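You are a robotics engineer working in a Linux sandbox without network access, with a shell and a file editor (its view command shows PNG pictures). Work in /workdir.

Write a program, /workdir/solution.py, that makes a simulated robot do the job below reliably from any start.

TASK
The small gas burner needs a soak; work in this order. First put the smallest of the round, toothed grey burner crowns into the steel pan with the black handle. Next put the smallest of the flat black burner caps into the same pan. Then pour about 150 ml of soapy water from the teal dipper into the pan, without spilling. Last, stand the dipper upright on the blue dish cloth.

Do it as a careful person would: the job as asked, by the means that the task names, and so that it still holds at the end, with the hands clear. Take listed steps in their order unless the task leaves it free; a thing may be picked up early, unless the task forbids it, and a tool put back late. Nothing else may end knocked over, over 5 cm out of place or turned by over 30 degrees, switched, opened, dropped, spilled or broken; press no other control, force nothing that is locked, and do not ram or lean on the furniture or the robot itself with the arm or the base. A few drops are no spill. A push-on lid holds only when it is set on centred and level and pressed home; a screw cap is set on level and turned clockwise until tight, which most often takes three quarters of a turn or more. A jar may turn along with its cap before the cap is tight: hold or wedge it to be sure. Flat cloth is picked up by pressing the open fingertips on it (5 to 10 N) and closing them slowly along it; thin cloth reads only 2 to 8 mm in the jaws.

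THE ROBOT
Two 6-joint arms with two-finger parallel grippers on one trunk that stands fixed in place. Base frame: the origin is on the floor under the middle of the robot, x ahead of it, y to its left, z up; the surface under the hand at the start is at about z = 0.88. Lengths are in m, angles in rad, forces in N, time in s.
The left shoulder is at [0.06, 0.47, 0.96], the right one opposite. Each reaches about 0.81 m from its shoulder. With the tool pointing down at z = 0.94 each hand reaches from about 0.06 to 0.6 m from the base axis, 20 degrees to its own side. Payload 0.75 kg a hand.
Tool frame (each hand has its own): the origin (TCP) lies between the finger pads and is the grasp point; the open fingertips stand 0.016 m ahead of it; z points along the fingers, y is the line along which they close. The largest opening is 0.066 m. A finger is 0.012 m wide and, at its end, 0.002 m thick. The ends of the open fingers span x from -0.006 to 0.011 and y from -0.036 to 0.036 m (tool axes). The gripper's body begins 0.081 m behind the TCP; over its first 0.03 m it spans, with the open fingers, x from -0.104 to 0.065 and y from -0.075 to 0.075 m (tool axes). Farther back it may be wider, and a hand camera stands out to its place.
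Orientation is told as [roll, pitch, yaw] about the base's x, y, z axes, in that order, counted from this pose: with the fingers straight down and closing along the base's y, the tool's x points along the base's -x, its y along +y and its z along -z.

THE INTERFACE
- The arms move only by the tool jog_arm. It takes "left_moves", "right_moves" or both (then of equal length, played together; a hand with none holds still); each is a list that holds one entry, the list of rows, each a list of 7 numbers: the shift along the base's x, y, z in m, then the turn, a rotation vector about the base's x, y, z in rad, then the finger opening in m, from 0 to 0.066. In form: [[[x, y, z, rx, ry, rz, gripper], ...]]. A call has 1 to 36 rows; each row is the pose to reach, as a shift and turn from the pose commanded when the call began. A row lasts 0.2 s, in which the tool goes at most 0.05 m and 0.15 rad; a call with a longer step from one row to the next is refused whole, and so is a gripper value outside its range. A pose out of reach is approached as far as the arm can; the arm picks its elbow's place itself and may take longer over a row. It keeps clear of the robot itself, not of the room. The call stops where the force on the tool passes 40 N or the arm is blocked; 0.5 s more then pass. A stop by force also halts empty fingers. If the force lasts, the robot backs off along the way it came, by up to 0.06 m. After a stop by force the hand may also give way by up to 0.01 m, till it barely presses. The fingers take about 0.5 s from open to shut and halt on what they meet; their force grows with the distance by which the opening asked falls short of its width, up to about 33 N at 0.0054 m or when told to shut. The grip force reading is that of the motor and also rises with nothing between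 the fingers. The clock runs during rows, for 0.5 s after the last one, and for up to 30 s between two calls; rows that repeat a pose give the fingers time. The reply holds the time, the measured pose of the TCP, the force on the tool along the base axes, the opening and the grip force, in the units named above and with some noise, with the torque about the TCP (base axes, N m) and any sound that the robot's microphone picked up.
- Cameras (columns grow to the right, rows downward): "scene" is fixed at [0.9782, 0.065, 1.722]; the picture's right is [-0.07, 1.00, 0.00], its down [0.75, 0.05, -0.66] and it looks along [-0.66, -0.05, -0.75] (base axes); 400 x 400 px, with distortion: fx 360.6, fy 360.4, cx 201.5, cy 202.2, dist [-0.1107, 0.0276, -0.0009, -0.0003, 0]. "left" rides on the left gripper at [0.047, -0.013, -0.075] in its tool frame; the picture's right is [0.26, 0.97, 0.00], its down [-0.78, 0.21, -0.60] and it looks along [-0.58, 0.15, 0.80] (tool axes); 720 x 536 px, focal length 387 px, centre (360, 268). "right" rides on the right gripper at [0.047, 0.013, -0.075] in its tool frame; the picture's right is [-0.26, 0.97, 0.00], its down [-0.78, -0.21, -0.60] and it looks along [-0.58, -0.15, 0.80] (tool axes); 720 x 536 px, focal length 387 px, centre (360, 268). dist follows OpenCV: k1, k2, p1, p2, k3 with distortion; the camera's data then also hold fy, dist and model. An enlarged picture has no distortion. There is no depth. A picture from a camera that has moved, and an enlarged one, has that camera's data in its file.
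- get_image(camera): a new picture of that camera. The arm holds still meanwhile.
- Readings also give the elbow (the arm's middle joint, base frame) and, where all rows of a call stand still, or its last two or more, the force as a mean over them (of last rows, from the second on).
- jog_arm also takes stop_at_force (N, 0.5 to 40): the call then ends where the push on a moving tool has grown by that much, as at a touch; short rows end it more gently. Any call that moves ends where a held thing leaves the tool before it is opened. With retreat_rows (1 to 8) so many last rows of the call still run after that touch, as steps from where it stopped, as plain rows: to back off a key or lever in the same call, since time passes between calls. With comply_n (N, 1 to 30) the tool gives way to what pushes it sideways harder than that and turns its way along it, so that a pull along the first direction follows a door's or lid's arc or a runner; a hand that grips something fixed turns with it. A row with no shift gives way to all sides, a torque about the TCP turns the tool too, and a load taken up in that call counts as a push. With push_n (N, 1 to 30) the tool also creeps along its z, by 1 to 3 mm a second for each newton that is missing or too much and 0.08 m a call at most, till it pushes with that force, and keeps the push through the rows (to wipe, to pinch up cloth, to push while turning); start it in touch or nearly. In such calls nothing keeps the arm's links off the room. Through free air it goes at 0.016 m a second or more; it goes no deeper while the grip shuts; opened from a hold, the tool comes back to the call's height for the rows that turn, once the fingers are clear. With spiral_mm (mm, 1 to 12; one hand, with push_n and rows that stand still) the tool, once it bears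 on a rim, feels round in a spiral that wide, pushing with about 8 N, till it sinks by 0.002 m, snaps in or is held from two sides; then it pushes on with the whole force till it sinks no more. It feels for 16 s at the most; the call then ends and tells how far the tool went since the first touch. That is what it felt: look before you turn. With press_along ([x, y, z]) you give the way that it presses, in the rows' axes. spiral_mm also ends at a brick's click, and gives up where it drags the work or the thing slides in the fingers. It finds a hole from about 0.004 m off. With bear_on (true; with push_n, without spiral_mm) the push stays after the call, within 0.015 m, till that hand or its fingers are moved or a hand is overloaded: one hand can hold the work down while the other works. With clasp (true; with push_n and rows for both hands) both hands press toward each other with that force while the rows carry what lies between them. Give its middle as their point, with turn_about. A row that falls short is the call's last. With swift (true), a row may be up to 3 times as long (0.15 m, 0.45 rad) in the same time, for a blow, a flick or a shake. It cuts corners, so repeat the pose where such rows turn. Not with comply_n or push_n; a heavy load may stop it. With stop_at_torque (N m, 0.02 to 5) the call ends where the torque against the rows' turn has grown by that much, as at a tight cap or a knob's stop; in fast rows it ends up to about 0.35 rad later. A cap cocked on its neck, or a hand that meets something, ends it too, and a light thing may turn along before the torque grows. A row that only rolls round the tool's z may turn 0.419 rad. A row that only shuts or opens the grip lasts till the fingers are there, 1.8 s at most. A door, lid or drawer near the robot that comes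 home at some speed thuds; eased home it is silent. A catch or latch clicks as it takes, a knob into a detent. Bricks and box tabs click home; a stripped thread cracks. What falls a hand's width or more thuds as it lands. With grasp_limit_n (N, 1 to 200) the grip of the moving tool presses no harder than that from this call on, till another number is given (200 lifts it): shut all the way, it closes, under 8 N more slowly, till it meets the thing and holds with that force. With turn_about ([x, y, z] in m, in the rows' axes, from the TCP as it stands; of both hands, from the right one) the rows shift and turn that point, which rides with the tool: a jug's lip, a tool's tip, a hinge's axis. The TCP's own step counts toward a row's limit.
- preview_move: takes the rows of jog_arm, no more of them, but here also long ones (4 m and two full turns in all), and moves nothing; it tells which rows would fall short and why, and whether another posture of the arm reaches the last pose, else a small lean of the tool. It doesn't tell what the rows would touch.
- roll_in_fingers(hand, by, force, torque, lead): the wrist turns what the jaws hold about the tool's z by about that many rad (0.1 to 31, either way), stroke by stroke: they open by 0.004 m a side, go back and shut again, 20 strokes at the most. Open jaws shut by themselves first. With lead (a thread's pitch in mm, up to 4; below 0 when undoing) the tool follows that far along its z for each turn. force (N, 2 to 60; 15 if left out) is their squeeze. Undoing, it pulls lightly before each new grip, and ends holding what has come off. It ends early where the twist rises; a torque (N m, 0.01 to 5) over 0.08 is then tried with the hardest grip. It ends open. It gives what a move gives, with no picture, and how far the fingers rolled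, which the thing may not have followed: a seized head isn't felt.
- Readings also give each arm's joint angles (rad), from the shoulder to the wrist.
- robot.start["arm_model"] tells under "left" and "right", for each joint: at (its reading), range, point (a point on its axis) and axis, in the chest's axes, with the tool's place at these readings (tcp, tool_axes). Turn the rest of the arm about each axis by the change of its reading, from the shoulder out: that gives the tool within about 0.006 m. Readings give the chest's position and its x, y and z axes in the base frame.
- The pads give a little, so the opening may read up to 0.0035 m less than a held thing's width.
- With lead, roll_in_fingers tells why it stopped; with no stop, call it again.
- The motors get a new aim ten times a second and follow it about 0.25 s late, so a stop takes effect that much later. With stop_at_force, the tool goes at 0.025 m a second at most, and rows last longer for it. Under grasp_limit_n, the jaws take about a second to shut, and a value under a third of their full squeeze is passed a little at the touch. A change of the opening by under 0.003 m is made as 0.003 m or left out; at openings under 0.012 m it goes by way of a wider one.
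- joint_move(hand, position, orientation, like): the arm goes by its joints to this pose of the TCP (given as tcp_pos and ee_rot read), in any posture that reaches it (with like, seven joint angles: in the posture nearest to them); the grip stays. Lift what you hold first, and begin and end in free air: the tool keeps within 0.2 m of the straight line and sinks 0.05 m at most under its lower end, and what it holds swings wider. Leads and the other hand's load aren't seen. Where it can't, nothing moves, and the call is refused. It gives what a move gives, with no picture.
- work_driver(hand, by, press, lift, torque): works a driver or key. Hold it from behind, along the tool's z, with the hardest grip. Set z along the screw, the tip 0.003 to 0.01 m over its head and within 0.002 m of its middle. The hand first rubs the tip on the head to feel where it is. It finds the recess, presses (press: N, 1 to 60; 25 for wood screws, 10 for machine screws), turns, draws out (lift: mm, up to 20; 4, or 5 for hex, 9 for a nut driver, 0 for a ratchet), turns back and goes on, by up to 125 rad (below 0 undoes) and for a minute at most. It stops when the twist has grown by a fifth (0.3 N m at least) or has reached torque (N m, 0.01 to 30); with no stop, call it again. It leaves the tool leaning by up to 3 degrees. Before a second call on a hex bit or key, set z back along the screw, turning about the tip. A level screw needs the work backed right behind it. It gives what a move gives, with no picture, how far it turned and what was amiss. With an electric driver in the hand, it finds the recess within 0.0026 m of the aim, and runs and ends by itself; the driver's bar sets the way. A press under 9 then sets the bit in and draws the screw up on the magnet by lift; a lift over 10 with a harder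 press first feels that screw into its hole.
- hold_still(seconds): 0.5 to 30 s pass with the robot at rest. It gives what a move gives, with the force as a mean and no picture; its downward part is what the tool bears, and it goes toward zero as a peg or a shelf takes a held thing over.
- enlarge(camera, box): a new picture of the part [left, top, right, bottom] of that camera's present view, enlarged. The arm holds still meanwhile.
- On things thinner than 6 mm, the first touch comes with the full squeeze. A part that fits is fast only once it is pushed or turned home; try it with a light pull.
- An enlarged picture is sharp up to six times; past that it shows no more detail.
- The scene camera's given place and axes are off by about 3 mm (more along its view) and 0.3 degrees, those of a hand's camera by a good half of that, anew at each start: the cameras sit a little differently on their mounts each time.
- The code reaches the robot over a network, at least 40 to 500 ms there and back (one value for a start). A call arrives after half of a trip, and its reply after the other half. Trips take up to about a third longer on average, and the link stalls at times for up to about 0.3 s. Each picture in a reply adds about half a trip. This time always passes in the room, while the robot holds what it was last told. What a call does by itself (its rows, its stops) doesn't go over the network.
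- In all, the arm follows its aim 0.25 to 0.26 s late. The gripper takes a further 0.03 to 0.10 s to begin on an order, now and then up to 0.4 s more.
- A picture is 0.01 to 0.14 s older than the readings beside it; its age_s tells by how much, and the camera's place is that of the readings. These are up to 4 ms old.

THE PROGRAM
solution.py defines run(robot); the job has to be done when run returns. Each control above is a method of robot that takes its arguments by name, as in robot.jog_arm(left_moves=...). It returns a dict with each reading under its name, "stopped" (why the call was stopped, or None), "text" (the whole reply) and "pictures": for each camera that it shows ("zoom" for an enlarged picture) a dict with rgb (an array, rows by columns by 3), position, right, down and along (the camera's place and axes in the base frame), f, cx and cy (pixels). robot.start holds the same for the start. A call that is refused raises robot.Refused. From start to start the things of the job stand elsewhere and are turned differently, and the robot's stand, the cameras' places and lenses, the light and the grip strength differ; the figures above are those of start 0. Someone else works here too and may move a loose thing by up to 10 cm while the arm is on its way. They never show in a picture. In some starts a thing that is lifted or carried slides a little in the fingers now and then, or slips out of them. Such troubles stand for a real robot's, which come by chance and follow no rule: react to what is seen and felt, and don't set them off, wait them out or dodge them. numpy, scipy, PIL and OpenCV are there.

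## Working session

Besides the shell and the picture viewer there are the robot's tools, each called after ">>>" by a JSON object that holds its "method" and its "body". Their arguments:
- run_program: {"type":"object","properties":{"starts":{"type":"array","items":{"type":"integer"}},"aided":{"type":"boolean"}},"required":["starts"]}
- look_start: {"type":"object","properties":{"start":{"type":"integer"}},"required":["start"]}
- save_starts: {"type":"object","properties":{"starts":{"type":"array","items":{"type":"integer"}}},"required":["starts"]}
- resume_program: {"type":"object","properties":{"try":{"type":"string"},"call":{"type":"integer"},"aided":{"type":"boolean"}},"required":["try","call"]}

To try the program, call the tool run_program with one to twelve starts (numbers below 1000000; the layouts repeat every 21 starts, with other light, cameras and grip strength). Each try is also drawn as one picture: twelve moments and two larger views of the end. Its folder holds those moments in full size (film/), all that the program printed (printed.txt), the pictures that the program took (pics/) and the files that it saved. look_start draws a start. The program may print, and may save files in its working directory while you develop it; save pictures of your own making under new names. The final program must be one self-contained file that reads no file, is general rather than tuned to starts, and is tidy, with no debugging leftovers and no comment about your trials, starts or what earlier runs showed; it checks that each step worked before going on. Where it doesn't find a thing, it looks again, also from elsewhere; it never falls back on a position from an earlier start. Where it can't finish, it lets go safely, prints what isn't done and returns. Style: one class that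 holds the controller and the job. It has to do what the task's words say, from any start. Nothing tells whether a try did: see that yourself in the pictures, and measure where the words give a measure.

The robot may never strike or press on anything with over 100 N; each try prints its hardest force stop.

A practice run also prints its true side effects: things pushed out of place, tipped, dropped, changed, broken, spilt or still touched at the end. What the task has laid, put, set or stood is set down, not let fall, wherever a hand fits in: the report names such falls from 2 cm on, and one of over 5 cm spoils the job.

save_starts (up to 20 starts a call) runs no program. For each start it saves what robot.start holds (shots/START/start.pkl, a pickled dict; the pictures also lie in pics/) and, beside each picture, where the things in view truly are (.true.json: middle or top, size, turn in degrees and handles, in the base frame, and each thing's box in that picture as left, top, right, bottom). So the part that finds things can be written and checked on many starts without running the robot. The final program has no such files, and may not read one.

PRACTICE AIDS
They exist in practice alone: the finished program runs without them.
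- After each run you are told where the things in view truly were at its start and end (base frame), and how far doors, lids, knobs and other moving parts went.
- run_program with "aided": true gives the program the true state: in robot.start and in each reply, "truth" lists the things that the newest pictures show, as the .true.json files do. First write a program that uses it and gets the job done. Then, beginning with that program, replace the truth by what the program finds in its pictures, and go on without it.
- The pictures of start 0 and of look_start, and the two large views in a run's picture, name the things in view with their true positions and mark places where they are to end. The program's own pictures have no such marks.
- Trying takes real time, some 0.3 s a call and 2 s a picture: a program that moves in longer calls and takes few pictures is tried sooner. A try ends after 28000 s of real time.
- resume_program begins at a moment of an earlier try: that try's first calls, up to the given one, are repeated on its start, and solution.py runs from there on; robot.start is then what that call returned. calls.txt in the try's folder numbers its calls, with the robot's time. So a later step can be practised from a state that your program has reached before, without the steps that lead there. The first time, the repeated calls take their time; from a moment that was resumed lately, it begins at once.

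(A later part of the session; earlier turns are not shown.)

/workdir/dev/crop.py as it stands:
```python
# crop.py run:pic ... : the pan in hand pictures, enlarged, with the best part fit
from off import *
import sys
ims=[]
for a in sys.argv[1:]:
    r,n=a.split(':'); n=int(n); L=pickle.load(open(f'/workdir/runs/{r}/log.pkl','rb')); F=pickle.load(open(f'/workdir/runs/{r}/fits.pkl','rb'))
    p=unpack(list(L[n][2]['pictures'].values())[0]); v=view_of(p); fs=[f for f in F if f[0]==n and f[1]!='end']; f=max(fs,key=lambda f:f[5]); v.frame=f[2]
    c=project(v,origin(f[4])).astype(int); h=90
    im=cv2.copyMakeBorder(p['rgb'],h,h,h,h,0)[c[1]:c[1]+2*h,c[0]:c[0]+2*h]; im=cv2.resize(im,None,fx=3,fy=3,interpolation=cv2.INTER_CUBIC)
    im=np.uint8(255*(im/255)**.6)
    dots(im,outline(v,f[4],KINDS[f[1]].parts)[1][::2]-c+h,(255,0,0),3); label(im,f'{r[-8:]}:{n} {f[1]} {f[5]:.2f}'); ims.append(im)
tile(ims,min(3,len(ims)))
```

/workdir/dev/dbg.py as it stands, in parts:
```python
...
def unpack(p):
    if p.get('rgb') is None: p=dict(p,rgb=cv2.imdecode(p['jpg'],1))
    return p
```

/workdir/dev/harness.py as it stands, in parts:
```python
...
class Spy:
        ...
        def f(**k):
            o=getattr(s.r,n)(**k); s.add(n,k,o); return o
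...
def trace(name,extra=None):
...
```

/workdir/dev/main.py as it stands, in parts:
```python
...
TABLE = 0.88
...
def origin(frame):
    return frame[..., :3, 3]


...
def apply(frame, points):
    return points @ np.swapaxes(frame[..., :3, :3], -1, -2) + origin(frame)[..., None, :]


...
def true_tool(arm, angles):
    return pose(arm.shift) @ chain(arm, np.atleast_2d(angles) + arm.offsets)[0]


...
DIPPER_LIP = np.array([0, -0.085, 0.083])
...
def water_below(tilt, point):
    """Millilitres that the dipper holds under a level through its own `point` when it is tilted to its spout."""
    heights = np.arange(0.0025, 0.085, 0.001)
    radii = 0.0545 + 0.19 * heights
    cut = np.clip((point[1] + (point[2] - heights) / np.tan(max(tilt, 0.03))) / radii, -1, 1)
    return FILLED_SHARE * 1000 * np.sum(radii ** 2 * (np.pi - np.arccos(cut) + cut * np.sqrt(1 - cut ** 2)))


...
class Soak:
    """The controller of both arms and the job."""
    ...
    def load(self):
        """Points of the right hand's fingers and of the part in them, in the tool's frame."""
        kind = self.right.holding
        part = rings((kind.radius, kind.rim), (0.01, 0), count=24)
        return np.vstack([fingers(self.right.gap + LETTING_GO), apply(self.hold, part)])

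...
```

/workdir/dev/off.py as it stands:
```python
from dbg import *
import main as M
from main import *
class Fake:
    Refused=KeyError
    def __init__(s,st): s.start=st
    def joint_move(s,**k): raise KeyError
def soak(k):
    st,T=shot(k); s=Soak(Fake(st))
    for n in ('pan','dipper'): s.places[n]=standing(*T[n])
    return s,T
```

View /tmp/m.png

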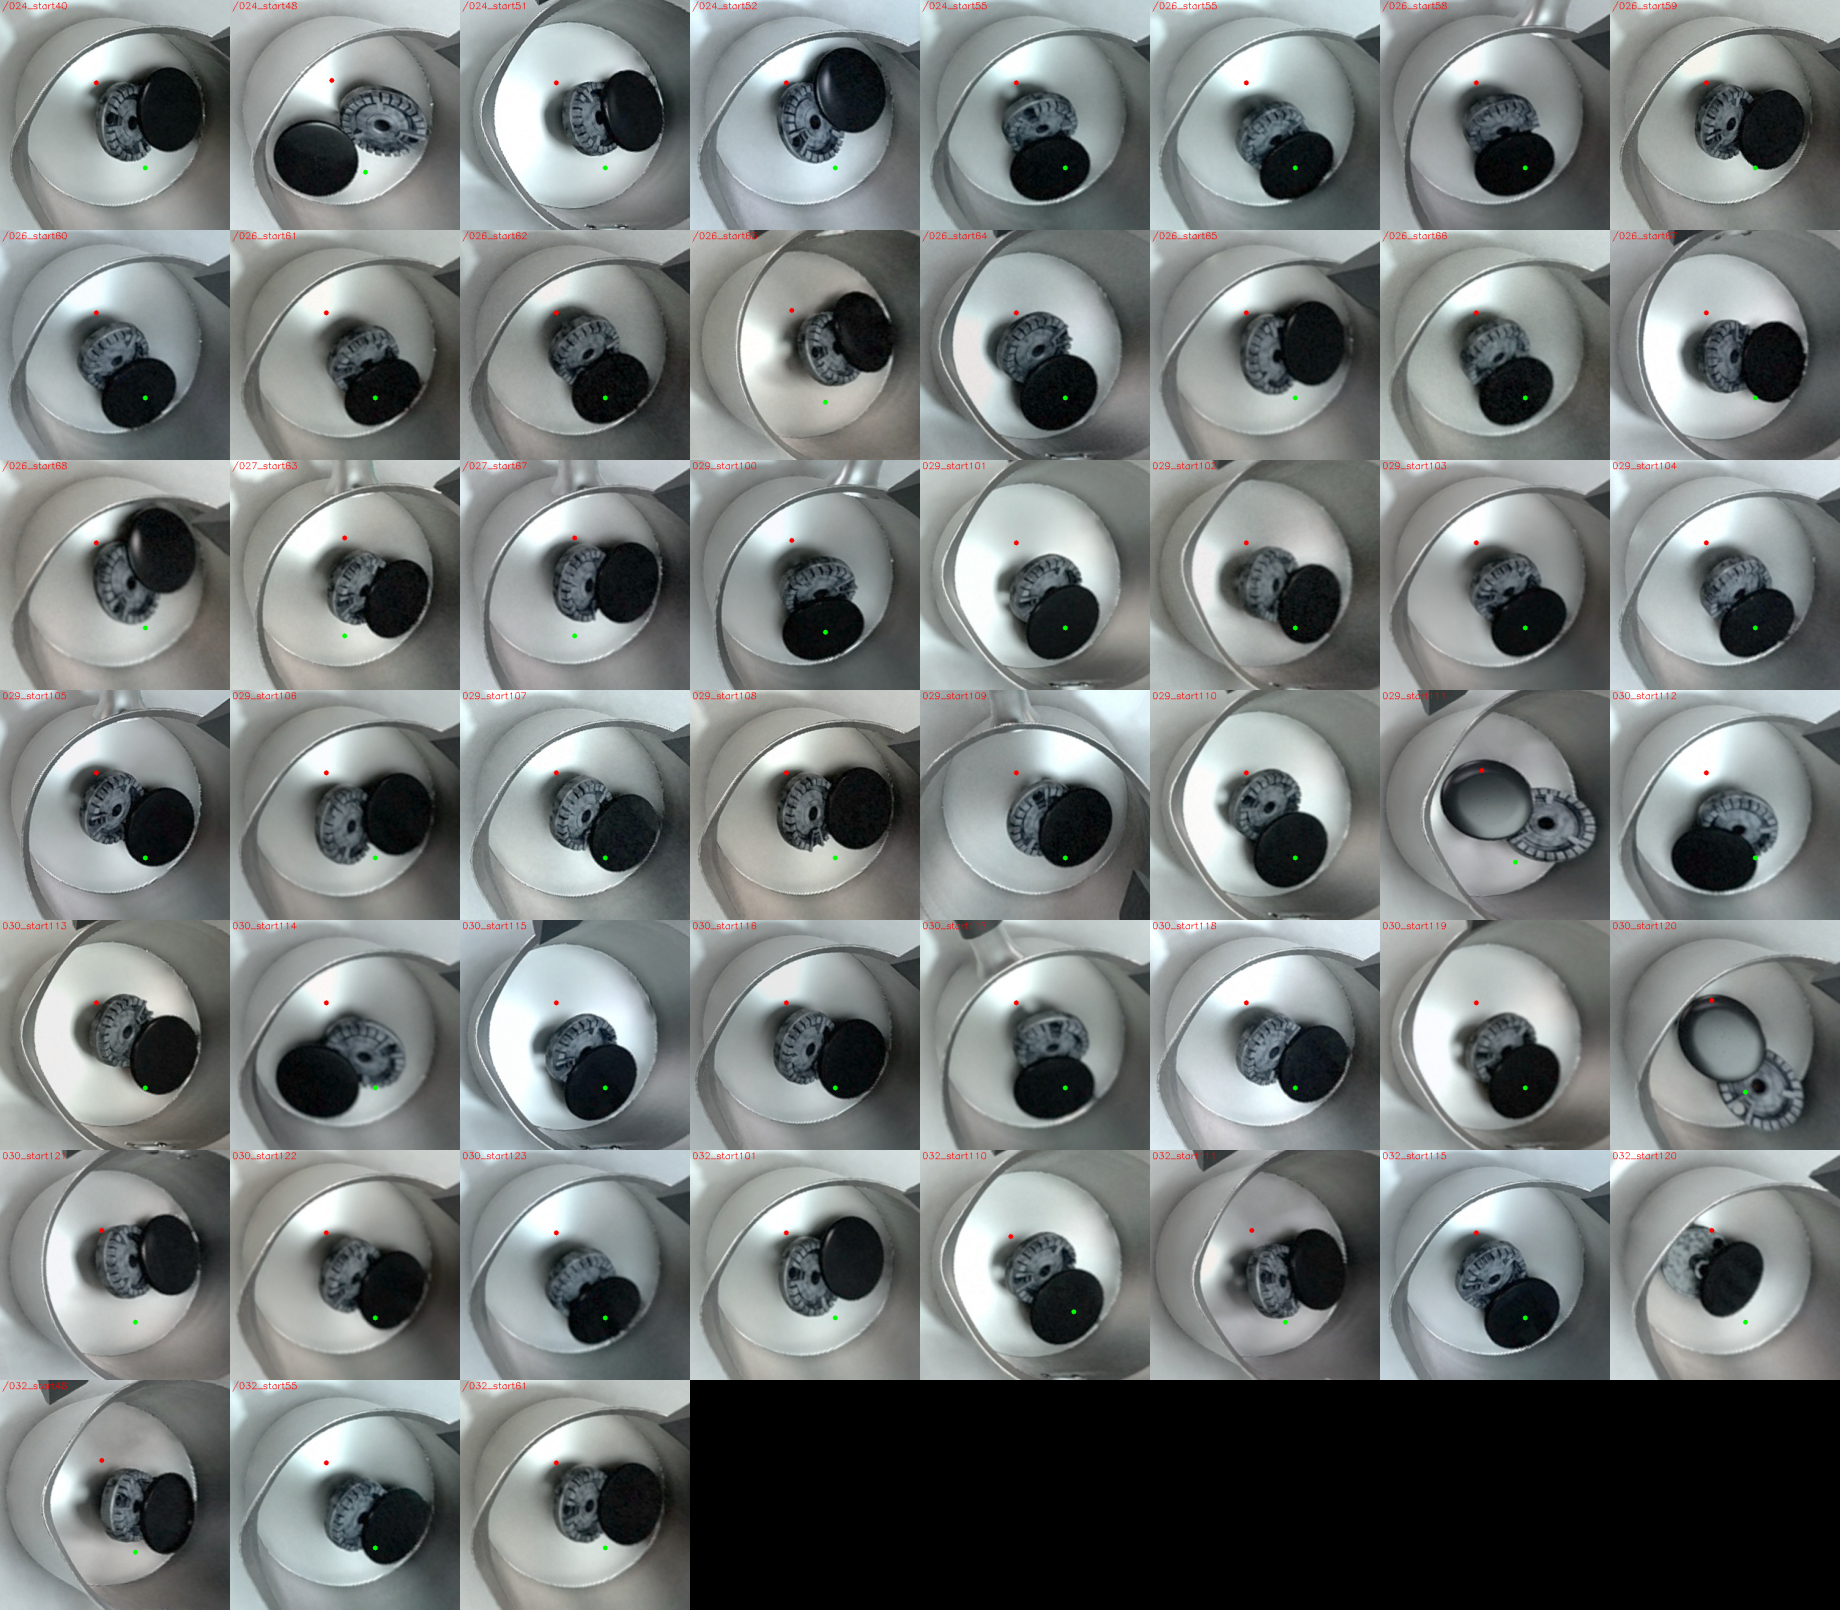

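```bash
cd /workdir/dev; grep -E 'pic (54|114) |\[(4[2-9]|10[1-9]|11[0-4])-' ../runs/035_start139/trace.txt | sed 's/  */ /g' | cut -c1-150; for k in 130 131 133 134 135 137 138 140 141; do echo $k $(grep -E 'plan_setting' ../runs/035_start$k/trace.txt | sed -E 's/.*-> //' | tr '\n' ' '); done; python crop.py 035_start139:54 035_start139:114 035_start139:78
```

```text
 [42-41 t66 c0.8] plan_setting(crown) -> <[ 0.437 -0.062 0.9055] y62 l8.6> 
 [42-41 t66 c0.1] low_way(<[ 0.437 -0.062 0.9255] y62 l8.6>) -> . low 35 of 51
 [42-43 t77] follow at [ 0.3992 -0.1955 0.9357] miss [-1. -1.2 0.3] q3 1.40 gap 0.0458
 [44-44 t77 c0.3] look_for(pan, [ 0.4371 -0.0619 0.88 ], 0.12) -> True err [nan nan nan] yaw 2.7
 [44-44 t77 c0.3] check_place(pan, 0.006) -> None 
 [45-45 t82] follow at [ 0.4371 -0.0604 0.9292] miss [0.1 1.6 3.7] q3 0.94 gap 0.0444
 [46-46 t83] follow at [ 0.4373 -0.0616 0.9195] miss [ 0.3 0.4 -1. ] q3 0.96 gap 0.0444
 [46-46 t83 c0.0] move(right, <[ 0.437 -0.062 0.9205] y62 l8.6>, 0.5, 0.002) -> None miss [ 0.3 0.4 -1. ] [-0.1 -0.1 0.1] F [-5.7, -4.9, 2.4] m 0.11
 [47-47 t85] follow at [ 0.4359 -0.0627 0.9039] miss [-1.1 -0.7 -1.7] q3 1.01 gap 0.0444
 [47-47 t85 c0.0] move(right, <[ 0.437 -0.062 0.9055] y62 l8.6>, 0.3, 0.003) -> None miss [-1.1 -0.7 -1.7] [ 0.2 0.2 -0.1] F [2.2, 3.8, 5.8] m 0.11
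 [48-48 t87 c0.0] grip(right, 0.0504) -> None gap 0.0506 F [-3.9, -3.7, 2.0] z 0.9039
 [49-49 t91 c0.0] move(right, <[ 0.4166 -0.084 1.0055] y62 l8.6>, 0.4) -> None miss [ 1.8 0.1 -1.8] [-0.1 0.1 -0.1] F [0.2, 0.1, -9.7] m 0.10
 [42-49 t91 c1.2] set_in_pan(crown) -> None 
 . fit crown pic 54 <[ 0.4345 -0.0772 0.8965] y-0 l30.4> share 0.78
 . fit crown pic 54 <[ 0.383 -0.11 0.8865] y-2 l23.9> share 0.23
 . fit crown pic 54 <[ 0.3997 -0.0307 0.8863] y0 l8.0> share 0.16
 [101-101 t208 c0.0] grip(right, 0) -> None gap 0.0526 F [3.8, 2.6, 8.4] z 0.8949
 [102-102 t210] follow at [ 0.4234 -0.2067 0.9167] miss [ 1. 2.4 -3.2] q3 1.63 gap 0.0526
 [102-102 t210 c0.0] move(right, <[ 0.4224 -0.2091 0.9199] y90 l14.3>, 0.6, None) -> None miss [ 1. 2.4 -3.2] [0. 0.2 0.1] F [14.7, 9.9, -3.6] m 0.80
 [103-102 t210 c0.8] plan_setting(cap) -> <[ 0.4291 -0.0382 0.9218] y107 l17.2> 
 [103-102 t210 c0.1] low_way(<[ 0.4349 -0.0569 0.9418] y107 l17.2>) -> . low 28 of 51
 [103-103 t212] follow at [ 0.4302 -0.1949 0.924 ] miss [ 2.2 -1.2 2.2] q3 1.56 gap 0.0526
 [104-104 t212 c0.3] look_for(pan, [ 0.4375 -0.0627 0.88 ], 0.12) -> True err [nan nan nan] yaw 4.1
 [104-104 t212 c0.3] check_place(pan, 0.006) -> None 
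 [105-105 t217] follow at [ 0.4338 -0.0573 0.9405] miss [-1.1 -0.4 -1.3] q3 0.92 gap 0.0526
 [106-106 t219] follow at [ 0.4288 -0.0382 0.9352] miss [-0.3 -0.1 -1.6] q3 0.84 gap 0.0526
 [106-106 t219 c0.0] move(right, <[ 0.4291 -0.0382 0.9368] y107 l17.2>, 0.5, 0.002) -> None miss [-0.3 -0.1 -1.6] [ 0. 0.3 -0. ] F [-16.7, -16.9, -3.5
 [107-107 t221] follow at [ 0.4293 -0.0387 0.9207] miss [ 0.2 -0.5 -1. ] q3 0.89 gap 0.0526
 [107-107 t221 c0.0] move(right, <[ 0.4291 -0.0382 0.9218] y107 l17.2>, 0.3, 0.003) -> None miss [ 0.2 -0.5 -1. ] [-0.2 -0.2 0.1] F [3.2, 3.1, 5.8] m 
 [108-108 t223 c0.0] grip(right, 0.0586) -> None gap 0.0585 F [-8.9, -9.4, 0.4] z 0.9196
 [109-109 t227 c0.0] move(right, <[ 0.4087 -0.0602 1.0218] y107 l17.2>, 0.4) -> None miss [3.3 2.4 0.1] [-0.2 0.2 0.1] F [1.0, 1.3, -7.8] m 0.39
 [103-109 t227 c1.3] set_in_pan(cap) -> None 
 [110-110 t229 c0.0] grip(right, 0.066) -> None gap 0.0656 F [21.6, 21.9, 8.3] z 1.0277
 [111-112 t239 c0.0] travel(right, <[ 0.3835 -0.1208 1.0703] y-133 l8.6>) -> None miss [-1. -0.7 1.1] [-1.1 1. 0.7] F [16.6, 16.8, 7.6] m 0.45
 [113-113 t239 c0.2] sight(right, pan) -> True err [nan nan nan] yaw -0.4 dq [-0.5 0.2 -0.2 3.4 -1.6 -0.5] T [-6.6 -8.4 -1. ] m [-0.5 0. 0.1]
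 . fit cap pic 114 <[ 0.4293 -0.0326 0.888 ] y-0 l5.2> share 0.72
 . fit cap pic 114 <[ 0.4391 -0.0724 0.8821] y-0 l10.9> share 0.45
 . fit cap pic 114 <[ 0.4054 -0.0315 0.8898] y-0 l3.8> share 0.23
 . fit cap pic 114 <[ 0.3902 -0.1023 0.888 ] y-1 l13.7> share 0.18
 [110-114 t239 c0.5] lies_in_pan(cap) -> True err [nan nan nan] yaw 0.0 true rel [nan nan nan] tilt None pan [nan nan nan]
130 <[ 0.4319 -0.026 0.9042] y35 l8.6> <[ 0.4421 -0.004 0.9221] y65 l17.2>
131 <[ 0.432 -0.0581 0.9057] y63 l12.9> <[ 0.4558 -0.0516 0.9243] y18 l17.2>
133 <[ 0.4329 -0.0118 0.906 ] y36 l8.6> <[0.4527 0.0019 0.9217] y36 l21.5>
134 <[ 0.4425 -0.0647 0.9042] y32 l8.6> <[ 0.4671 -0.0575 0.9218] y17 l17.2>
135 <[ 0.4412 -0.0551 0.9041] y32 l8.6> <[ 0.4644 -0.047 0.9218] y17 l17.2>
137 <[ 0.4434 -0.0512 0.9054] y62 l8.6> <[ 0.4566 -0.0295 0.9226] y62 l17.2>
138 <[ 0.4158 -0.0926 0.9052] y32 l8.6> <[ 0.4286 -0.0697 0.9218] y62 l17.2>
140 <[ 0.4425 -0.0636 0.9047] y32 l8.6> <[ 0.4628 -0.0488 0.9218] y32 l17.2>
141 <[0.4419 0.0558 0.9151] y69 l25.8> <[0.4593 0.0562 0.9278] y24 l34.4>Traceback (most recent call last):
  File "/workdir/dev/crop.py", line 7, in <module>
    p=unpack(list(L[n][2]['pictures'].values())[0]); v=view_of(p); fs=[f for f in F if f[0]==n and f[1]!='end']; f=max(fs,key=lambda f:f[5]); v.frame=f[2]
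             ~~~~~~~~~~~~~~~~~~~~~~~~~~~~~~~~~~^^^
IndexError: list index out of range
```

View /tmp/m.png

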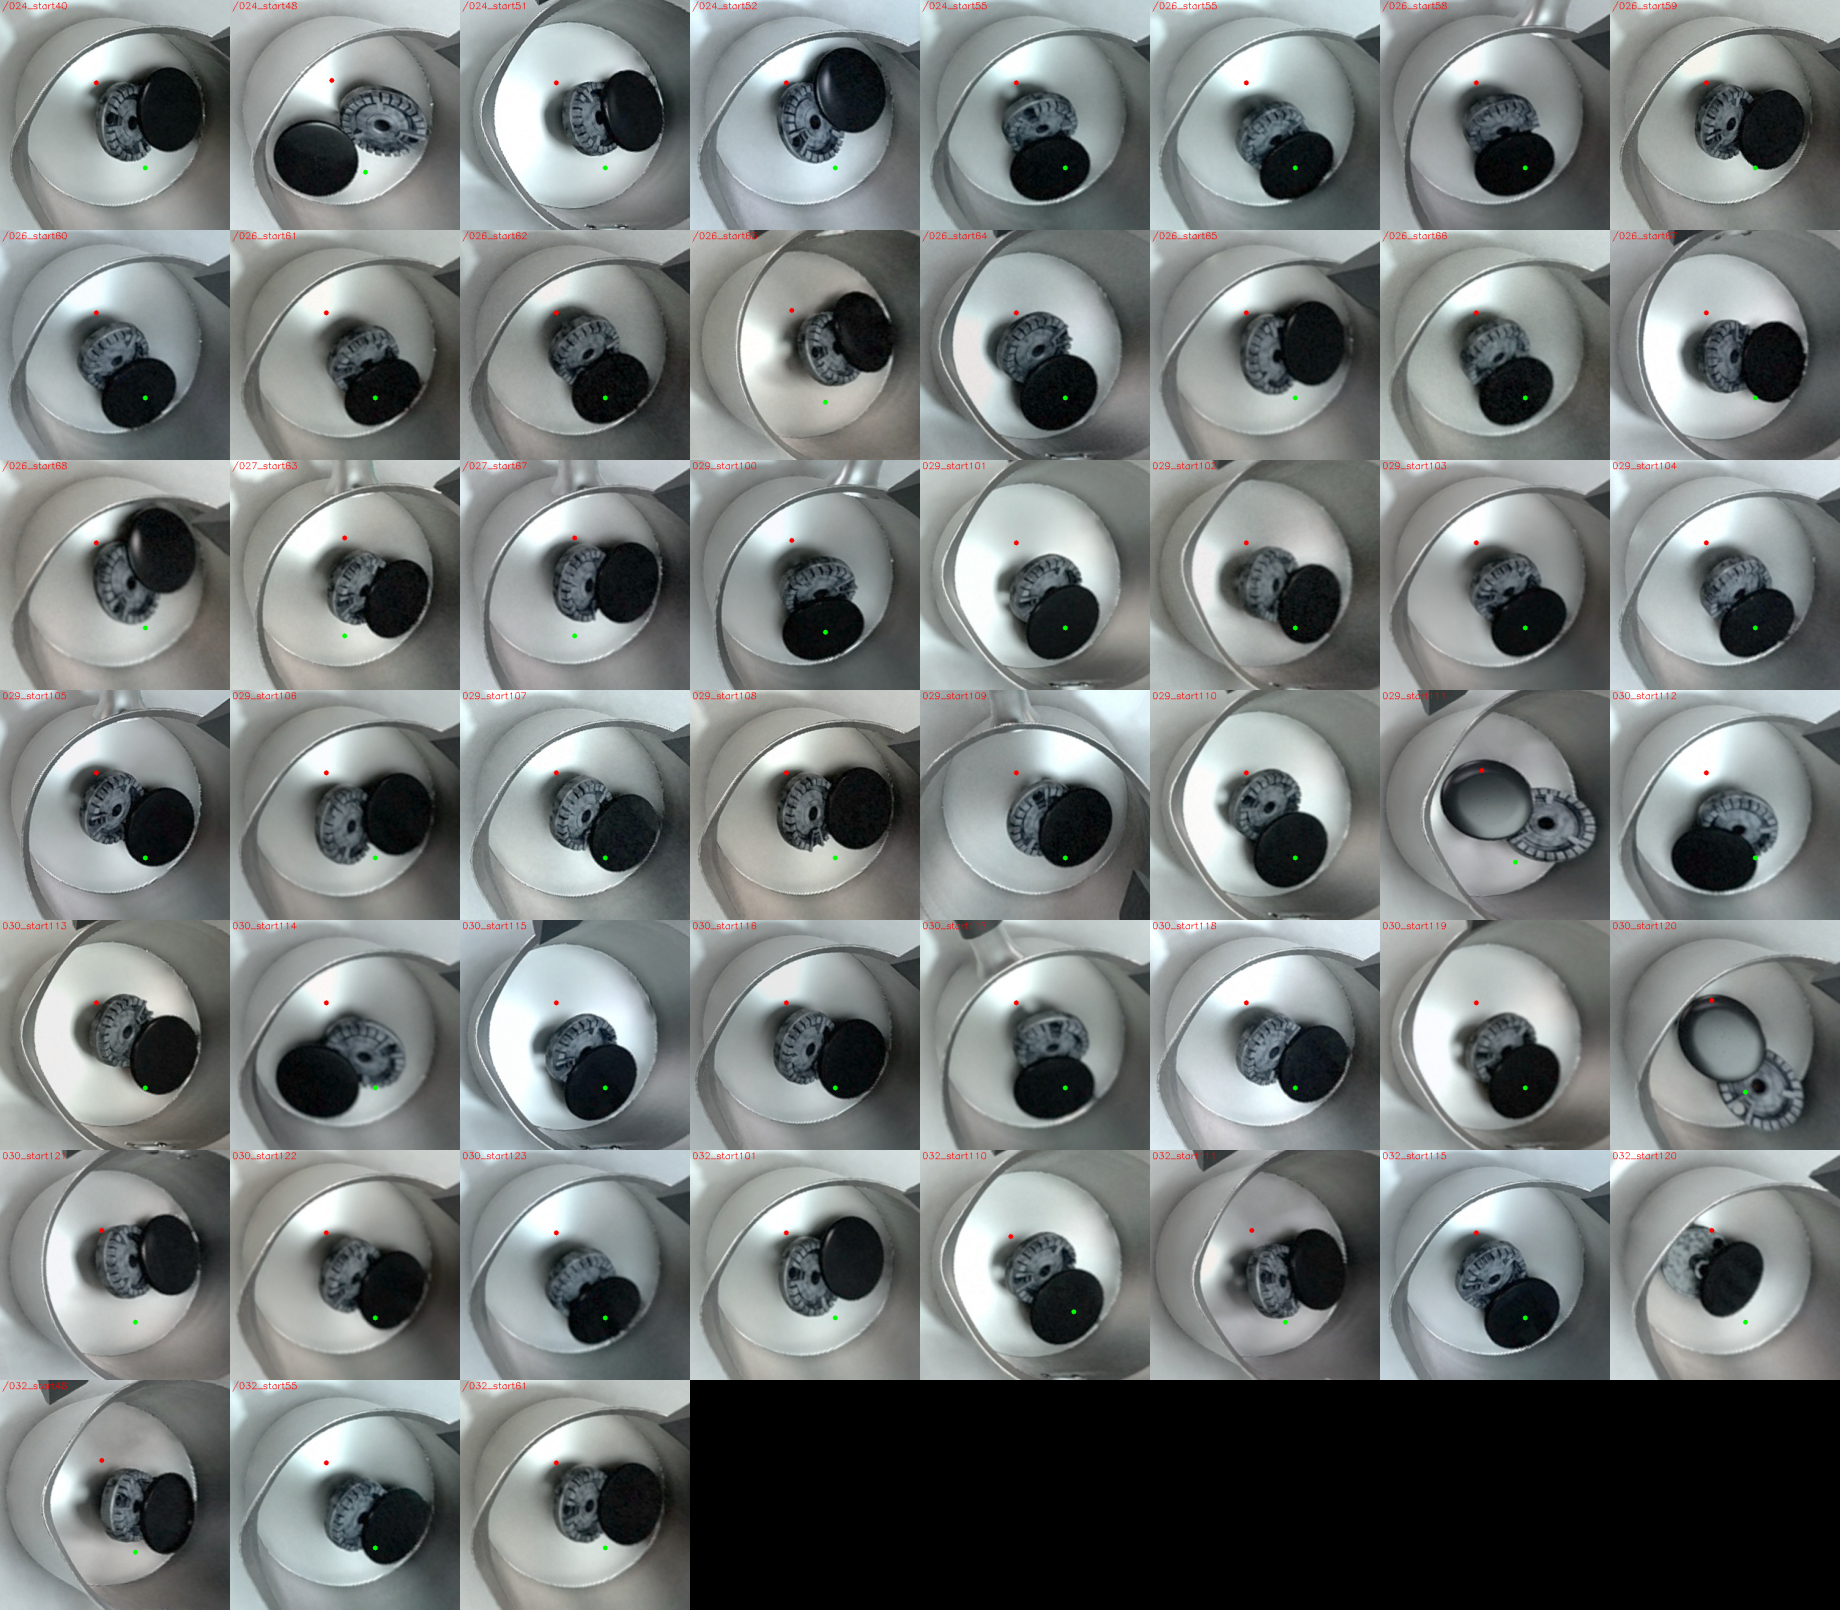

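```bash
cd /workdir/dev; cat > t55.py <<'E'
from off import *
import glob,re,sys
np.set_printoptions(precision=0,suppress=True,linewidth=220)
for d in sorted(sum([glob.glob(f'/workdir/runs/{p}*') for p in sys.argv[1:]],[])):
    L=pickle.load(open(d+'/log.pkl','rb')); F=pickle.load(open(d+'/fits.pkl','rb')); J=pickle.load(open(d+'/jogs.pkl','rb'))
    st=dict(L[0][2]); st['pictures']={c:unpack(p) for c,p in st['pictures'].items()}
    s=Soak(Fake(st)); arm=s.right; T=open(d+'/trace.txt').read()
    for n,(name,k,o) in enumerate(L):
        if o.get('stopped') and 'left the tool' in o['stopped'] and 'right_moves' in k:
            m=[x for x in re.finditer(r'\[(\d+)-\d+ .*sight\(right.* dq \[(.*?)\] T \[(.*?)\]',T) if int(x.group(1))<n][-1]
            arm.offsets=np.radians(np.array(m.group(2).split(),float)); arm.shift=np.array(m.group(3).split(),float)/1e3
            best=lambda fs:max([f for f in fs if f[0]==fs[0][0]],key=lambda f:f[5])[4]
            P=[f for f in F if f[1]=='pan' and f[5]>.5 and 'zoom' in L[f[0]][2]['pictures']]
            p0=origin(best([f for f in P if f[0]<n][::-1])); p1=origin(best([f for f in P if f[0]>n]))
            prev=[x[2] for x in L[:n] if 'right_tcp_pos' in x[2]][-1]
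            tip=lambda o:apply(true_tool(arm,np.delete(o['right_joint angles'],2))[0],np.array([[0.002,0,.014]]))[0]
            a,b=tip(prev),tip(o); rows=np.array(k['right_moves'][0])[:,:3]+a
            print(d[-12:],n,o['stopped'][:20],'gap',prev['right_finger_gap'],'pan moved',(p1-p0)[:2]*1e3,'F',o['right_force'],'stop r,z',np.array([norm((b-p0)[:2]),b[2]-TABLE])*1e3)
            print('   r',norm((rows-p0)[:14,:2],axis=1)*1e3); print('   z',(rows[:14,2]-TABLE)*1e3)
E
python t55.py 035 032 030 029
```

```text
029_start109 69 stopped in row 21 (r gap 0.0522 pan moved [-0.  0.] F [-0.1, -0.8, -0.7] stop r,z [156.  35.]
   r [264. 264. 264. 264. 264. 264. 264. 265. 265. 263. 263. 263. 263. 263.]
   z [32. 32. 32. 32. 32. 32. 32. 33. 33. 36. 36. 37. 37. 37.]
029_start111 70 stopped in row 27 (r gap 0.0526 pan moved [-0. -0.] F [-16.3, -11.5, -5.5] stop r,z [167.  37.]
   r [270. 270. 270. 270. 270. 270. 270. 270. 270. 270. 270. 270. 270. 270.]
   z [24. 29. 29. 29. 30. 30. 31. 31. 32. 33. 33. 34. 34. 35.]
030_start115 70 stopped in row 16 (r gap 0.0525 pan moved [-0. -0.] F [-0.2, -0.9, -1.5] stop r,z [199.  37.]
   r [241. 241. 241. 241. 241. 241. 241. 241. 241. 241. 241. 241. 241. 241.]
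   z [26. 26. 26. 26. 26. 26. 26. 27. 37. 37. 37. 38. 38. 38.]
030_start120 66 stopped in row 6 (ri gap 0.0525 pan moved [-0. -0.] F [9.2, 6.3, 2.6] stop r,z [236.  19.]
   r [234. 235. 235. 235. 235. 235.]
   z [22. 30. 39. 43. 43. 43.]
032_start101 38 stopped in row 6 (ri gap 0.0462 pan moved [-0. -0.] F [-0.4, 0.4, -0.9] stop r,z [162.  28.]
   r [157. 158. 158. 158. 158. 158.]
   z [27. 35. 44. 47. 47. 47.]
032_start101 95 stopped in row 6 (ri gap 0.0522 pan moved [-1.  0.] F [-0.5, -1.8, 0.1] stop r,z [250.  21.]
   r [247. 248. 248. 248. 248. 248.]
   z [18. 26. 35. 39. 39. 39.]
032_start101 126 stopped in row 6 (ri gap 0.0525 pan moved [0. 0.] F [0.8, 0.5, 0.6] stop r,z [249.  21.]
   r [246. 246. 246. 247. 247. 247.]
   z [17. 26. 35. 38. 38. 38.]
032_start101 158 stopped in row 25 (r gap 0.0525 pan moved [ 0. -0.] F [-3.9, -2.0, -2.6] stop r,z [197.  38.]
   r [251. 252. 252. 252. 252. 252. 252. 252. 252. 252. 252. 252. 252. 252.]
   z [24. 28. 29. 29. 29. 30. 31. 31. 32. 33. 33. 34. 34. 35.]
032_start120 58 stopped in row 10 (r gap 0.0464 pan moved [-1. -1.] F [15.4, 21.8, 6.3] stop r,z [20. 87.]
   r [136. 133. 129. 124. 112.  94.  71.  48.  27.  11.   2.   3.   3.   3.]
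   z [ 37.  46.  59.  76.  89.  99.  99.  99. 100.  88.  75.  83.  74.  71.]
/032_start48 76 stopped in row 11 (r gap 0.0525 pan moved [-0.  0.] F [-8.7, -11.8, -5.4] stop r,z [ 17. 102.]
   r [153. 151. 147. 143. 129. 110.  88.  66.  44.  22.   7.   7.   7.   6.]
   z [ 45.  75.  87. 104.  95.  91.  91.  92.  94.  95.  91.  76.  63.  54.]
035_start132 74 stopped in row 10 (r gap 0.0525 pan moved [-0. -0.] F [7.4, 7.3, 2.8] stop r,z [ 19. 103.]
   r [143. 141. 139. 136. 116.  93.  69.  45.  22.   2.   8.   9.   9.   9.]
   z [ 42.  52.  66.  83.  92.  95.  98.  99. 100.  93.  78.  64.  55.  51.]
035_start134 75 stopped in row 6 (ri gap 0.0522 pan moved [-0. -0.] F [2.3, 3.5, 2.3] stop r,z [31. 45.]
   r [19. 25. 31. 34. 34. 34.]
   z [53. 51. 49. 49. 49. 49.]
035_start136 90 stopped in row 7 (ri gap 0.0525 pan moved [-0. -0.] F [-5.4, -5.9, -4.4] stop r,z [113. 100.]
   r [162. 159. 154. 144. 133. 113.  88.  63.  39.  17.   6.   7.   7.   6.]
   z [ 54.  62.  74.  75.  93. 100. 100.  99.  99. 100.  97.  77.  64.  55.]
035_start139 72 stopped in row 9 (ri gap 0.0519 pan moved [1. 0.] F [-5.5, -3.6, -3.0] stop r,z [39. 96.]
   r [139. 137. 134. 131. 119.  96.  72.  48.  26.   9.   6.  10.  10.  10.]
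   z [40. 49. 80. 97. 96. 95. 95. 94. 93. 82. 68. 56. 47. 43.]
```

```bash
cd /workdir/dev; cat > t56.py <<'E'
from off import *
import glob,re,sys
rows=[]
for d in sorted(sum([glob.glob(f'/workdir/runs/{p}*') for p in sys.argv[1:]],[])):
    T=open(d+'/trace.txt').read(); ev=re.findall(r'gauge\(\S+\) -> (\S+)|tip\((\S+), (\S+), (\S+)\) -> None tipped (\S+)',T)
    B=[float(x) for x in re.findall(r'bring\(\[\.\.\], 0\.1\) -> None D <.*? l(\S+)>',T)]
    w=None;k=0;last=None;out=[]
    for g,az,dry,tilt,tp in ev:
        if g:
            g=float(g)
            if last: rows.append((k,full,w,g,*last,B[k-1])); out.append(f'cmd {last[0]:.1f} arm {B[k-1]:.1f} seen {last[1]:.1f} -> {full-g:.0f} hb {g-water_below(np.radians(last[1]),DIPPER_LIP):.0f}')
            else: full=g if w is None else full
            w=g; last=None
        else: k+=1; last=(np.degrees(float(tilt)),float(tp))
    if len(out)>1: print(d[-12:],f'{full:.0f}',' | '.join(out))
R=np.array(rows); wb=lambda a:np.array([water_below(np.radians(x),DIPPER_LIP) for x in a])
for k in (1,2):
    r=R[R[:,0]==k]; print(k,len(r),'poured',(r[:,1]-r[:,3]).mean(),(r[:,1]-r[:,3]).std())
    for name,c in (('cmd',4),('seen',5),('arm',6)):
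        h=r[:,3]-wb(r[:,c]); print('  ',name,'hb',h.mean().round(1),h.std().round(1))
print(wb([29,30,31]))
E
python t56.py 026 029 030 032 035
```

```text
/026_start55 560 cmd 30.6 arm 30.4 seen 30.2 -> 128 hb 118 | cmd 31.4 arm 31.5 seen 31.6 -> 160 hb 112
/026_start59 569 cmd 30.2 arm 30.0 seen 29.2 -> 127 hb 110 | cmd 30.5 arm 30.5 seen 29.6 -> 127 hb 117 | cmd 30.8 arm 30.7 seen 29.5 -> 147 hb 96
/026_start60 567 cmd 30.3 arm 30.4 seen 29.7 -> 135 hb 108 | cmd 30.5 arm 30.7 seen 30.5 -> 148 hb 111
/026_start61 568 cmd 30.2 arm 30.1 seen 29.8 -> 135 hb 110 | cmd 30.5 arm 30.8 seen 30.7 -> 158 hb 105
/026_start62 567 cmd 30.3 arm 30.4 seen 29.7 -> 131 hb 113 | cmd 30.7 arm 30.4 seen 30.5 -> 144 hb 115
/026_start64 566 cmd 30.3 arm 30.3 seen 31.3 -> 124 hb 148 | cmd 32.7 arm 32.6 seen 34.2 -> 160 hb 164
/026_start65 564 cmd 30.4 arm 30.2 seen 29.6 -> 117 hb 121 | cmd 31.4 arm 31.5 seen 31.6 -> 160 hb 116
/026_start66 560 cmd 30.6 arm 30.8 seen 32.0 -> 132 hb 146 | cmd 33.0 arm 33.1 seen 32.7 -> 150 hb 143
029_start100 559 cmd 30.7 arm 30.3 seen 30.3 -> 128 hb 119 | cmd 31.5 arm 31.6 seen 31.5 -> 147 hb 123
029_start105 560 cmd 30.7 arm 30.8 seen 29.1 -> 126 hb 98 | cmd 30.3 arm 30.5 seen 30.2 -> 146 hb 99
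029_start106 586 cmd 29.3 arm 29.4 seen 28.9 -> 134 hb 113 | cmd 29.7 arm 29.7 seen 29.6 -> 146 hb 114
029_start107 568 cmd 30.2 arm 30.2 seen 29.8 -> 132 hb 114 | cmd 30.7 arm 30.7 seen 30.3 -> 144 hb 111
029_start108 565 cmd 30.4 arm 30.3 seen 30.1 -> 133 hb 116 | cmd 31.0 arm 30.8 seen 30.7 -> 144 hb 117
029_start109 576 cmd 29.8 arm 29.6 seen 29.5 -> 133 hb 116 | cmd 30.4 arm 30.2 seen 30.2 -> 149 hb 113
030_start112 564 cmd 30.5 arm 30.3 seen 30.7 -> 124 hb 134 | cmd 32.1 arm 32.0 seen 31.3 -> 160 hb 110
030_start114 567 cmd 30.3 arm 30.3 seen 29.8 -> 129 hb 116 | cmd 30.9 arm 30.9 seen 30.6 -> 139 hb 121
030_start116 570 cmd 30.1 arm 29.8 seen 29.3 -> 132 hb 107 | cmd 30.2 arm 30.0 seen 29.8 -> 151 hb 98
030_start118 565 cmd 30.4 arm 30.6 seen 30.0 -> 128 hb 119 | cmd 31.2 arm 31.2 seen 31.2 -> 150 hb 120
030_start123 561 cmd 30.6 arm 30.7 seen 30.7 -> 118 hb 137 | cmd 32.4 arm 32.3 seen 31.8 -> 145 hb 131
032_start120 563 cmd 30.5 arm 30.6 seen 30.3 -> 128 hb 122 | cmd 31.4 arm 31.6 seen 32.1 -> 168 hb 117
035_start131 562 cmd 30.6 arm 30.8 seen 30.4 -> 135 hb 115 | cmd 31.2 arm 31.1 seen 31.0 -> 140 hb 122
035_start132 560 cmd 30.6 arm 30.4 seen 29.7 -> 136 hb 101 | cmd 30.5 arm 30.2 seen 29.7 -> 147 hb 90
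035_start133 561 cmd 30.6 arm 30.7 seen 27.7 -> 107 hb 93 | cmd 30.0 arm 30.4 seen 30.1 -> 151 hb 94
035_start134 563 cmd 30.5 arm 30.6 seen 30.3 -> 136 hb 116 | cmd 31.1 arm 31.0 seen 31.0 -> 143 hb 121
035_start136 566 cmd 30.3 arm 30.6 seen 30.6 -> 126 hb 134 | cmd 31.9 arm 32.4 seen 32.4 -> 171 hb 121
035_start138 562 cmd 30.5 arm 30.5 seen 30.2 -> 129 hb 118 | cmd 31.3 arm 31.0 seen 31.0 -> 148 hb 115
035_start139 565 cmd 30.4 arm 30.5 seen 30.1 -> 126 hb 122 | cmd 31.4 arm 31.4 seen 31.4 -> 151 hb 123
035_start140 564 cmd 30.4 arm 30.6 seen 29.8 -> 128 hb 115 | cmd 31.0 arm 31.3 seen 31.9 -> 154 hb 127
035_start141 566 cmd 30.3 arm 30.5 seen 29.9 -> 127 hb 119 | cmd 31.1 arm 31.0 seen 30.5 -> 156 hb 101
1 56 poured 137.37678571428572 12.174974201665659
   cmd hb 116.6 12.2
   seen hb 111.7 13.4
   arm hb 118.2 11.2
2 29 poured 150.27586206896552 8.794577293655369
   cmd hb 117.7 12.2
   seen hb 116.3 14.2
   arm hb 117.9 11.6
[337.2965 318.2088 299.1513]
```

```bash
cd /workdir/dev; python - <<'E'
from dbg import *
L=pickle.load(open('/workdir/runs/026_start55/log.pkl','rb'))
seen={}
for n,k,o in L:
    for t in o.get('truth',[]): seen[t['name']]=t
print(seen['milk pan']); print(seen['water dipper'])
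E
grep -n -i "ml" t*.py exp*.py fix*.py | grep -v "^t5[0-9]" | cut -c1-170 | head -20
```

```text
{'name': 'milk pan', 'centre': [0.515, -0.063, 0.929], 'size': [0.288, 0.145, 0.098], 'yaw': 0.0, 'tilt': 0, 'foot_top_z': [0.88, 0.978], 'handles': [[0.6, -0.06, 0.956]]}
{'name': 'water dipper', 'centre': [0.576, 0.152, 0.926], 'size': [0.282, 0.162, 0.091], 'yaw': 151.0, 'tilt': 0, 'foot_top_z': [0.881, 0.972], 'handles': [[0.512, 0.18, 0.962]]}
fix17.py:55:("""            print(f'Gave up, as {trouble}; {self.poured:.0f} ml were poured. Not done: {", ".join(name for name, _ in steps)}.')
fix17.py:57:            print(f'Gave up, as {trouble}; {self.poured:.0f} ml were poured. Not done: {left_over}.')
fix5.py:487:            if self.poured > WANTED_ML - 12:
fix5.py:491:            tilt = self.tilt_for(self.full - WANTED_ML + (0 if self.tipped else 10))
fix5.py:582:            print(f'Done; about {self.poured:.0f} ml were poured.')
fix5.py:587:            print(f'Gave up, as {trouble}; {self.poured:.0f} ml were poured. Not done: {", ".join(name for name, _ in steps)}.')
fix9.py:8:("self.poured > WANTED_ML - 12","self.poured > WANTED_ML - 14"),
```

```bash
cd /workdir/dev; for f in exp4.py exp5.py exp6.py; do echo "== $f"; head -c 900 $f; done; ls ../runs | cut -c1-3 | uniq -c | awk '{printf "%s:%s ",$2,$1}'; grep -l "FILLED_SHARE" ../runs/*/solution.py | head -2; grep -l "def experiment" ../runs/*/solution.py | tr '\n' ' '
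```

```text
== exp4.py


def experiment(s):
    s.survey(); arm=s.right
    for kind in (CROWN,CAP):
        try:
            s.pick(kind); top=s.tool(arm); say('HELD',kind.name,s.robot.t)
            for i in range(14):
                s.hand_view(arm); say('PIC',kind.name,len(LOG)-1,s.robot.t,arm.gap)
                s.move(arm,pose(np.array([-0.04,-0.04,0.03])*(1-i%2))@top,0.6)
            s.let_go(arm); s.places.pop(kind.name,None); print(kind.name,'kept')
        except RuntimeError as e: print(kind.name,e,s.robot.t)
== exp5.py


def experiment(s):
    r=s.robot
    for arm in (s.right,s.left):
        st=r.start
        o=r.joint_move(hand=arm.name,position=st[arm.name+'_tcp_pos'],orientation=st[arm.name+'_ee_rot'])
        print(arm.name,st[arm.name+'_tcp_pos'],st[arm.name+'_ee_rot'],st[arm.name+'_joint angles'],'->',o[arm.name+'_tcp_pos'],o[arm.name+'_ee_rot'],o[arm.name+'_joint angles'],o['time_s'],[l for l in o['text'].split('\n') if not l.startswith(('left_','right_','chest','time'))])
        s.note(o)
    rng=np.random.default_rng(1)
    for arm,sg in ((s.right,-1),(s.left,1)):
        s.park(arm)
        for i in range(22):
            for _ in range(50):
                b=sg*-rng.uniform(0,1.0); f=pose(arm.points[1]*[1,1,0]+heading(b)*rng.uniform(.3,.6)+UP*rng.uniform(1.03,1.12),turn(UP*b)@turn([0,-rng.uniform(0,.5),0])@turn(UP*rng.uniform(-2,2))@TOOL_DOWN)
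                if margin(arm,solve(arm,f))[== exp6.py
def experiment(s):
    arm=s.left
    s.find(DIPPER); s.range_scene(); s.find(DIPPER); s.find(PAN)
    s.park(s.right); s.learn_arm(arm,DIPPER,.17)
    s.close_in(arm,DIPPER,lambda place,back:s.before(arm,place@HANDLE_GRIP,back),(0.13,0.085))
    place=s.places['dipper']
    R=turn(UP*np.pi)@turn([0,-0.05,0])@TOOL_DOWN
    for d in (-.03,-.008,0,.01,.02,.03,.038,.046,.052,.058,.062):
        try: s.move(arm,place@pose(np.array([.112,0,.082])+d*R[:,2],R),.4,.0015)
        except RuntimeError as e: print(d,e); break
        if d<-.02: continue
        s.grip(arm,0); t=inv(place)@s.tool(arm)
        print(d,'tcp',(origin(t)*1e3).round(1),'gap',arm.gap,LOG[-1][2]['left_grip_force'],LOG[-1][2]['left_force'])
        if d in (.03,.058): s.zoom(origin(s.tool(arm))+UP*.04,.09); s.hand_view(arm)
        s.grip(arm,.05)
    s.grip(arm,OPEN); s.withdraw(arm); s.grip(arm,0)
    c=origin(s.scene.fram003:1 004:1 005:1 006:1 007:2 008:3 009:1 010:12 011:2 012:2 013:3 014:1 015:4 016:2 017:6 018:6 019:8 020:8 021:4 022:6 023:4 024:6 025:1 026:12 027:4 028:1 029:12 030:12 031:1 032:8 033:1 034:1 035:12 ../runs/020_start40/solution.py
../runs/020_start49/solution.py
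../runs/012_start0/solution.py ../runs/012_start26/solution.py ../runs/013_start12/solution.py ../runs/013_start20/solution.py ../runs/013_start6/solution.py ../runs/014_start1/solution.py ../runs/016_start12/solution.py ../runs/016_start20/solution.py ../runs/018_start37/solution.py ../runs/018_start40/solution.py ../runs/018_start42/solution.py ../runs/018_start44/solution.py ../runs/018_start46/solution.py ../runs/018_start48/solution.py ../runs/019_start23/solution.py ../runs/019_start26/solution.py ../runs/019_start42/solution.py ../runs/019_start44/solution.py ../runs/019_start45/solution.py ../runs/019_start46/solution.py ../runs/019_start47/solution.py ../runs/019_start48/solution.py ../runs/021_start40/solution.py ../runs/021_start50/solution.py ../runs/021_start52/solution.py ../runs/021_start55/solution.py ../runs/023_start42/solution.py ../runs/023_start44/solution.py ../runs/023_start49/solution.py ../runs/023_start57/solution.py ../runs/027_start58/solution.py ../runs/027_start62/solution.py ../runs/027_start63/solution.py ../runs/027_start67/solution.py ../runs/031_start0/solution.py ../runs/033_start101/solution.py ../runs/034_start101/solution.py 
```

```bash
cd /workdir/runs; for r in 016_start12 018_start37 019_start23; do echo "== $r"; sed -n '/^def experiment/,$p' $r/solution.py | head -16 | cut -c1-220; cat $r/printed.txt | head -5; done
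```

```text
== 016_start12
def experiment(s):
    arm=s.right
    s.survey()
    for lean,axes in ((0,[(1,0),(-1,0),(0,1),(0,-1)]),(0.375,[(1,0),(-1,0)])):
        s.peer(arm,origin(s.places['pan']),.2,0,.15); s.sight(arm,PAN); s.sight(arm,PAN)
        P=origin(s.places['pan'])*[1,1,0]; T0=true_place('pan')
        out=np.arctan2(*(P-arm.points[1])[1::-1])
        R=turn(UP*(out+(np.pi/2 if lean else 0)))@turn([0,lean,0])@TOOL_DOWN
        if not lean: R=turn(heading(out-np.pi/2)*0.0)@R
        G=pose(P+UP*(TABLE+.012)+R[:,2]*[1,1,0]*.06,R)@pose([-.002,0,-.016])
        s.grip(arm,.054); s.travel(arm,pose(UP*.085)@G); s.move(arm,pose(UP*.075)@G,.4,.002)
        s.sight(arm,PAN); say('HOVER pic',len(LOG)-1)
        s.move(arm,pose(UP*.03)@G,.3,.002); s.sight(arm,PAN); s.move(arm,G,.3,.002); s.sight(arm,PAN)
        off=origin(s.places['pan'])-true_place('pan'); say('offset',off, 'pan moved',true_place('pan')-T0)
        for ax in axes:
            d=R@[*ax,0]*[1,1,0]; d/=norm(d); T1=true_place('pan')
== 018_start37
def experiment(s):
    s.find(DIPPER); s.range_scene(); s.find(DIPPER); s.find(PAN)
    s.take_dipper()
    s.places['pan']=standing((0.42,0.12),0); s.stays=lambda *a:True
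    az=s.plan_pour()
    def look(tilt):
        s.bring(s.pouring(az,np.linspace(0,tilt,8)),0.5); s.steady(s.pouring(az,tilt)[0]); s.wait(3.0); s.watch_dipper(); say('TILTPIC',len(LOG)-1)
        s.bring(s.pouring(az,np.linspace(tilt,0,8)),0.5)
    s.hover(az); w=s.gauge(); say('LEVELPIC',len(LOG)-1); look(0.2)
    want=[150,90,150,210][int(s.scene.rgb.sum())%4]
    s.tip(az,s.tilt_for(w)-0.08,s.tilt_for(w-want+15))
    s.hover(az); w2=s.gauge(); say('LEVELPIC',len(LOG)-1); look(0.2)
    print(f'gauge {w:.0f} -> {w2:.0f} = {w-w2:.0f} tipped {np.degrees(s.tipped):.2f}')
gauge 631 -> 468 = 163 tipped 30.14
== 019_start23
def experiment(s):
    s.find(DIPPER); s.range_scene(); s.find(DIPPER); s.find(PAN)
    s.take_dipper()
    s.carry(standing((0.36,0.2),2.0,CARRY_HEIGHT)); s.places['pan']=standing((0.42,0.18),0); s.stays=lambda *a:True
    az=s.plan_pour()
    def look(tilt):
        s.bring(s.pouring(az,np.linspace(0,tilt,8)),0.5); s.steady(s.pouring(az,tilt)[0]); s.wait(3.0); s.watch_dipper(); say('TILTPIC',len(LOG)-1)
        s.bring(s.pouring(az,np.linspace(tilt,0,8)),0.5)
    s.hover(az); w=s.gauge(); say('LEVELPIC',len(LOG)-1); look(0.2)
    want=[170,120,170,230][int(s.scene.rgb.sum())%4]
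    s.tip(az,s.tilt_for(w)-0.08,s.tilt_for(w-want+15))
    s.hover(az); w2=s.gauge(); say('LEVELPIC',len(LOG)-1); look(0.2)
    print(f'gauge {w:.0f} -> {w2:.0f} = {w-w2:.0f} tipped {np.degrees(s.tipped):.2f}')
gauge 633 -> 522 = 111 tipped 27.88
```

```bash
cd /workdir/dev; cat >> t56.py <<'E'
i2=np.where(R[:,0]==2)[0]; a,b=R[i2-1],R[i2]
for w in (0,.3,.5,.7,1):
    e=(b[:,3]-wb(b[:,4]))-(a[:,3]-wb(w*a[:,5]+(1-w)*a[:,4])); print('w seen',w,e.mean().round(1),e.std().round(1),np.abs(e).max().round(0))
r=R[R[:,0]==1]; print(np.sort((r[:,1]-r[:,3]).round()))
E
python t56.py 026 029 030 032 035 | tail -8
```

```text
[337.2965 318.2088 299.1513]
w seen 0 -8.0 14.3 55.0
w seen 0.3 -5.7 11.3 39.0
w seen 0.5 -4.1 9.8 28.0
w seen 0.7 -2.6 8.8 20.0
w seen 1 -0.2 8.8 23.0
[107. 117. 118. 124. 124. 126. 126. 126. 127. 127. 128. 128. 128. 128. 128. 129. 129. 131. 132. 132. 132. 133. 133. 134. 135. 135. 135. 136. 136. 137. 137. 138. 138. 138. 139.
 139. 139. 140. 140. 142. 142. 143. 144. 145. 148. 150. 150. 150. 152. 153. 154. 158. 159. 161. 165. 170.]
```

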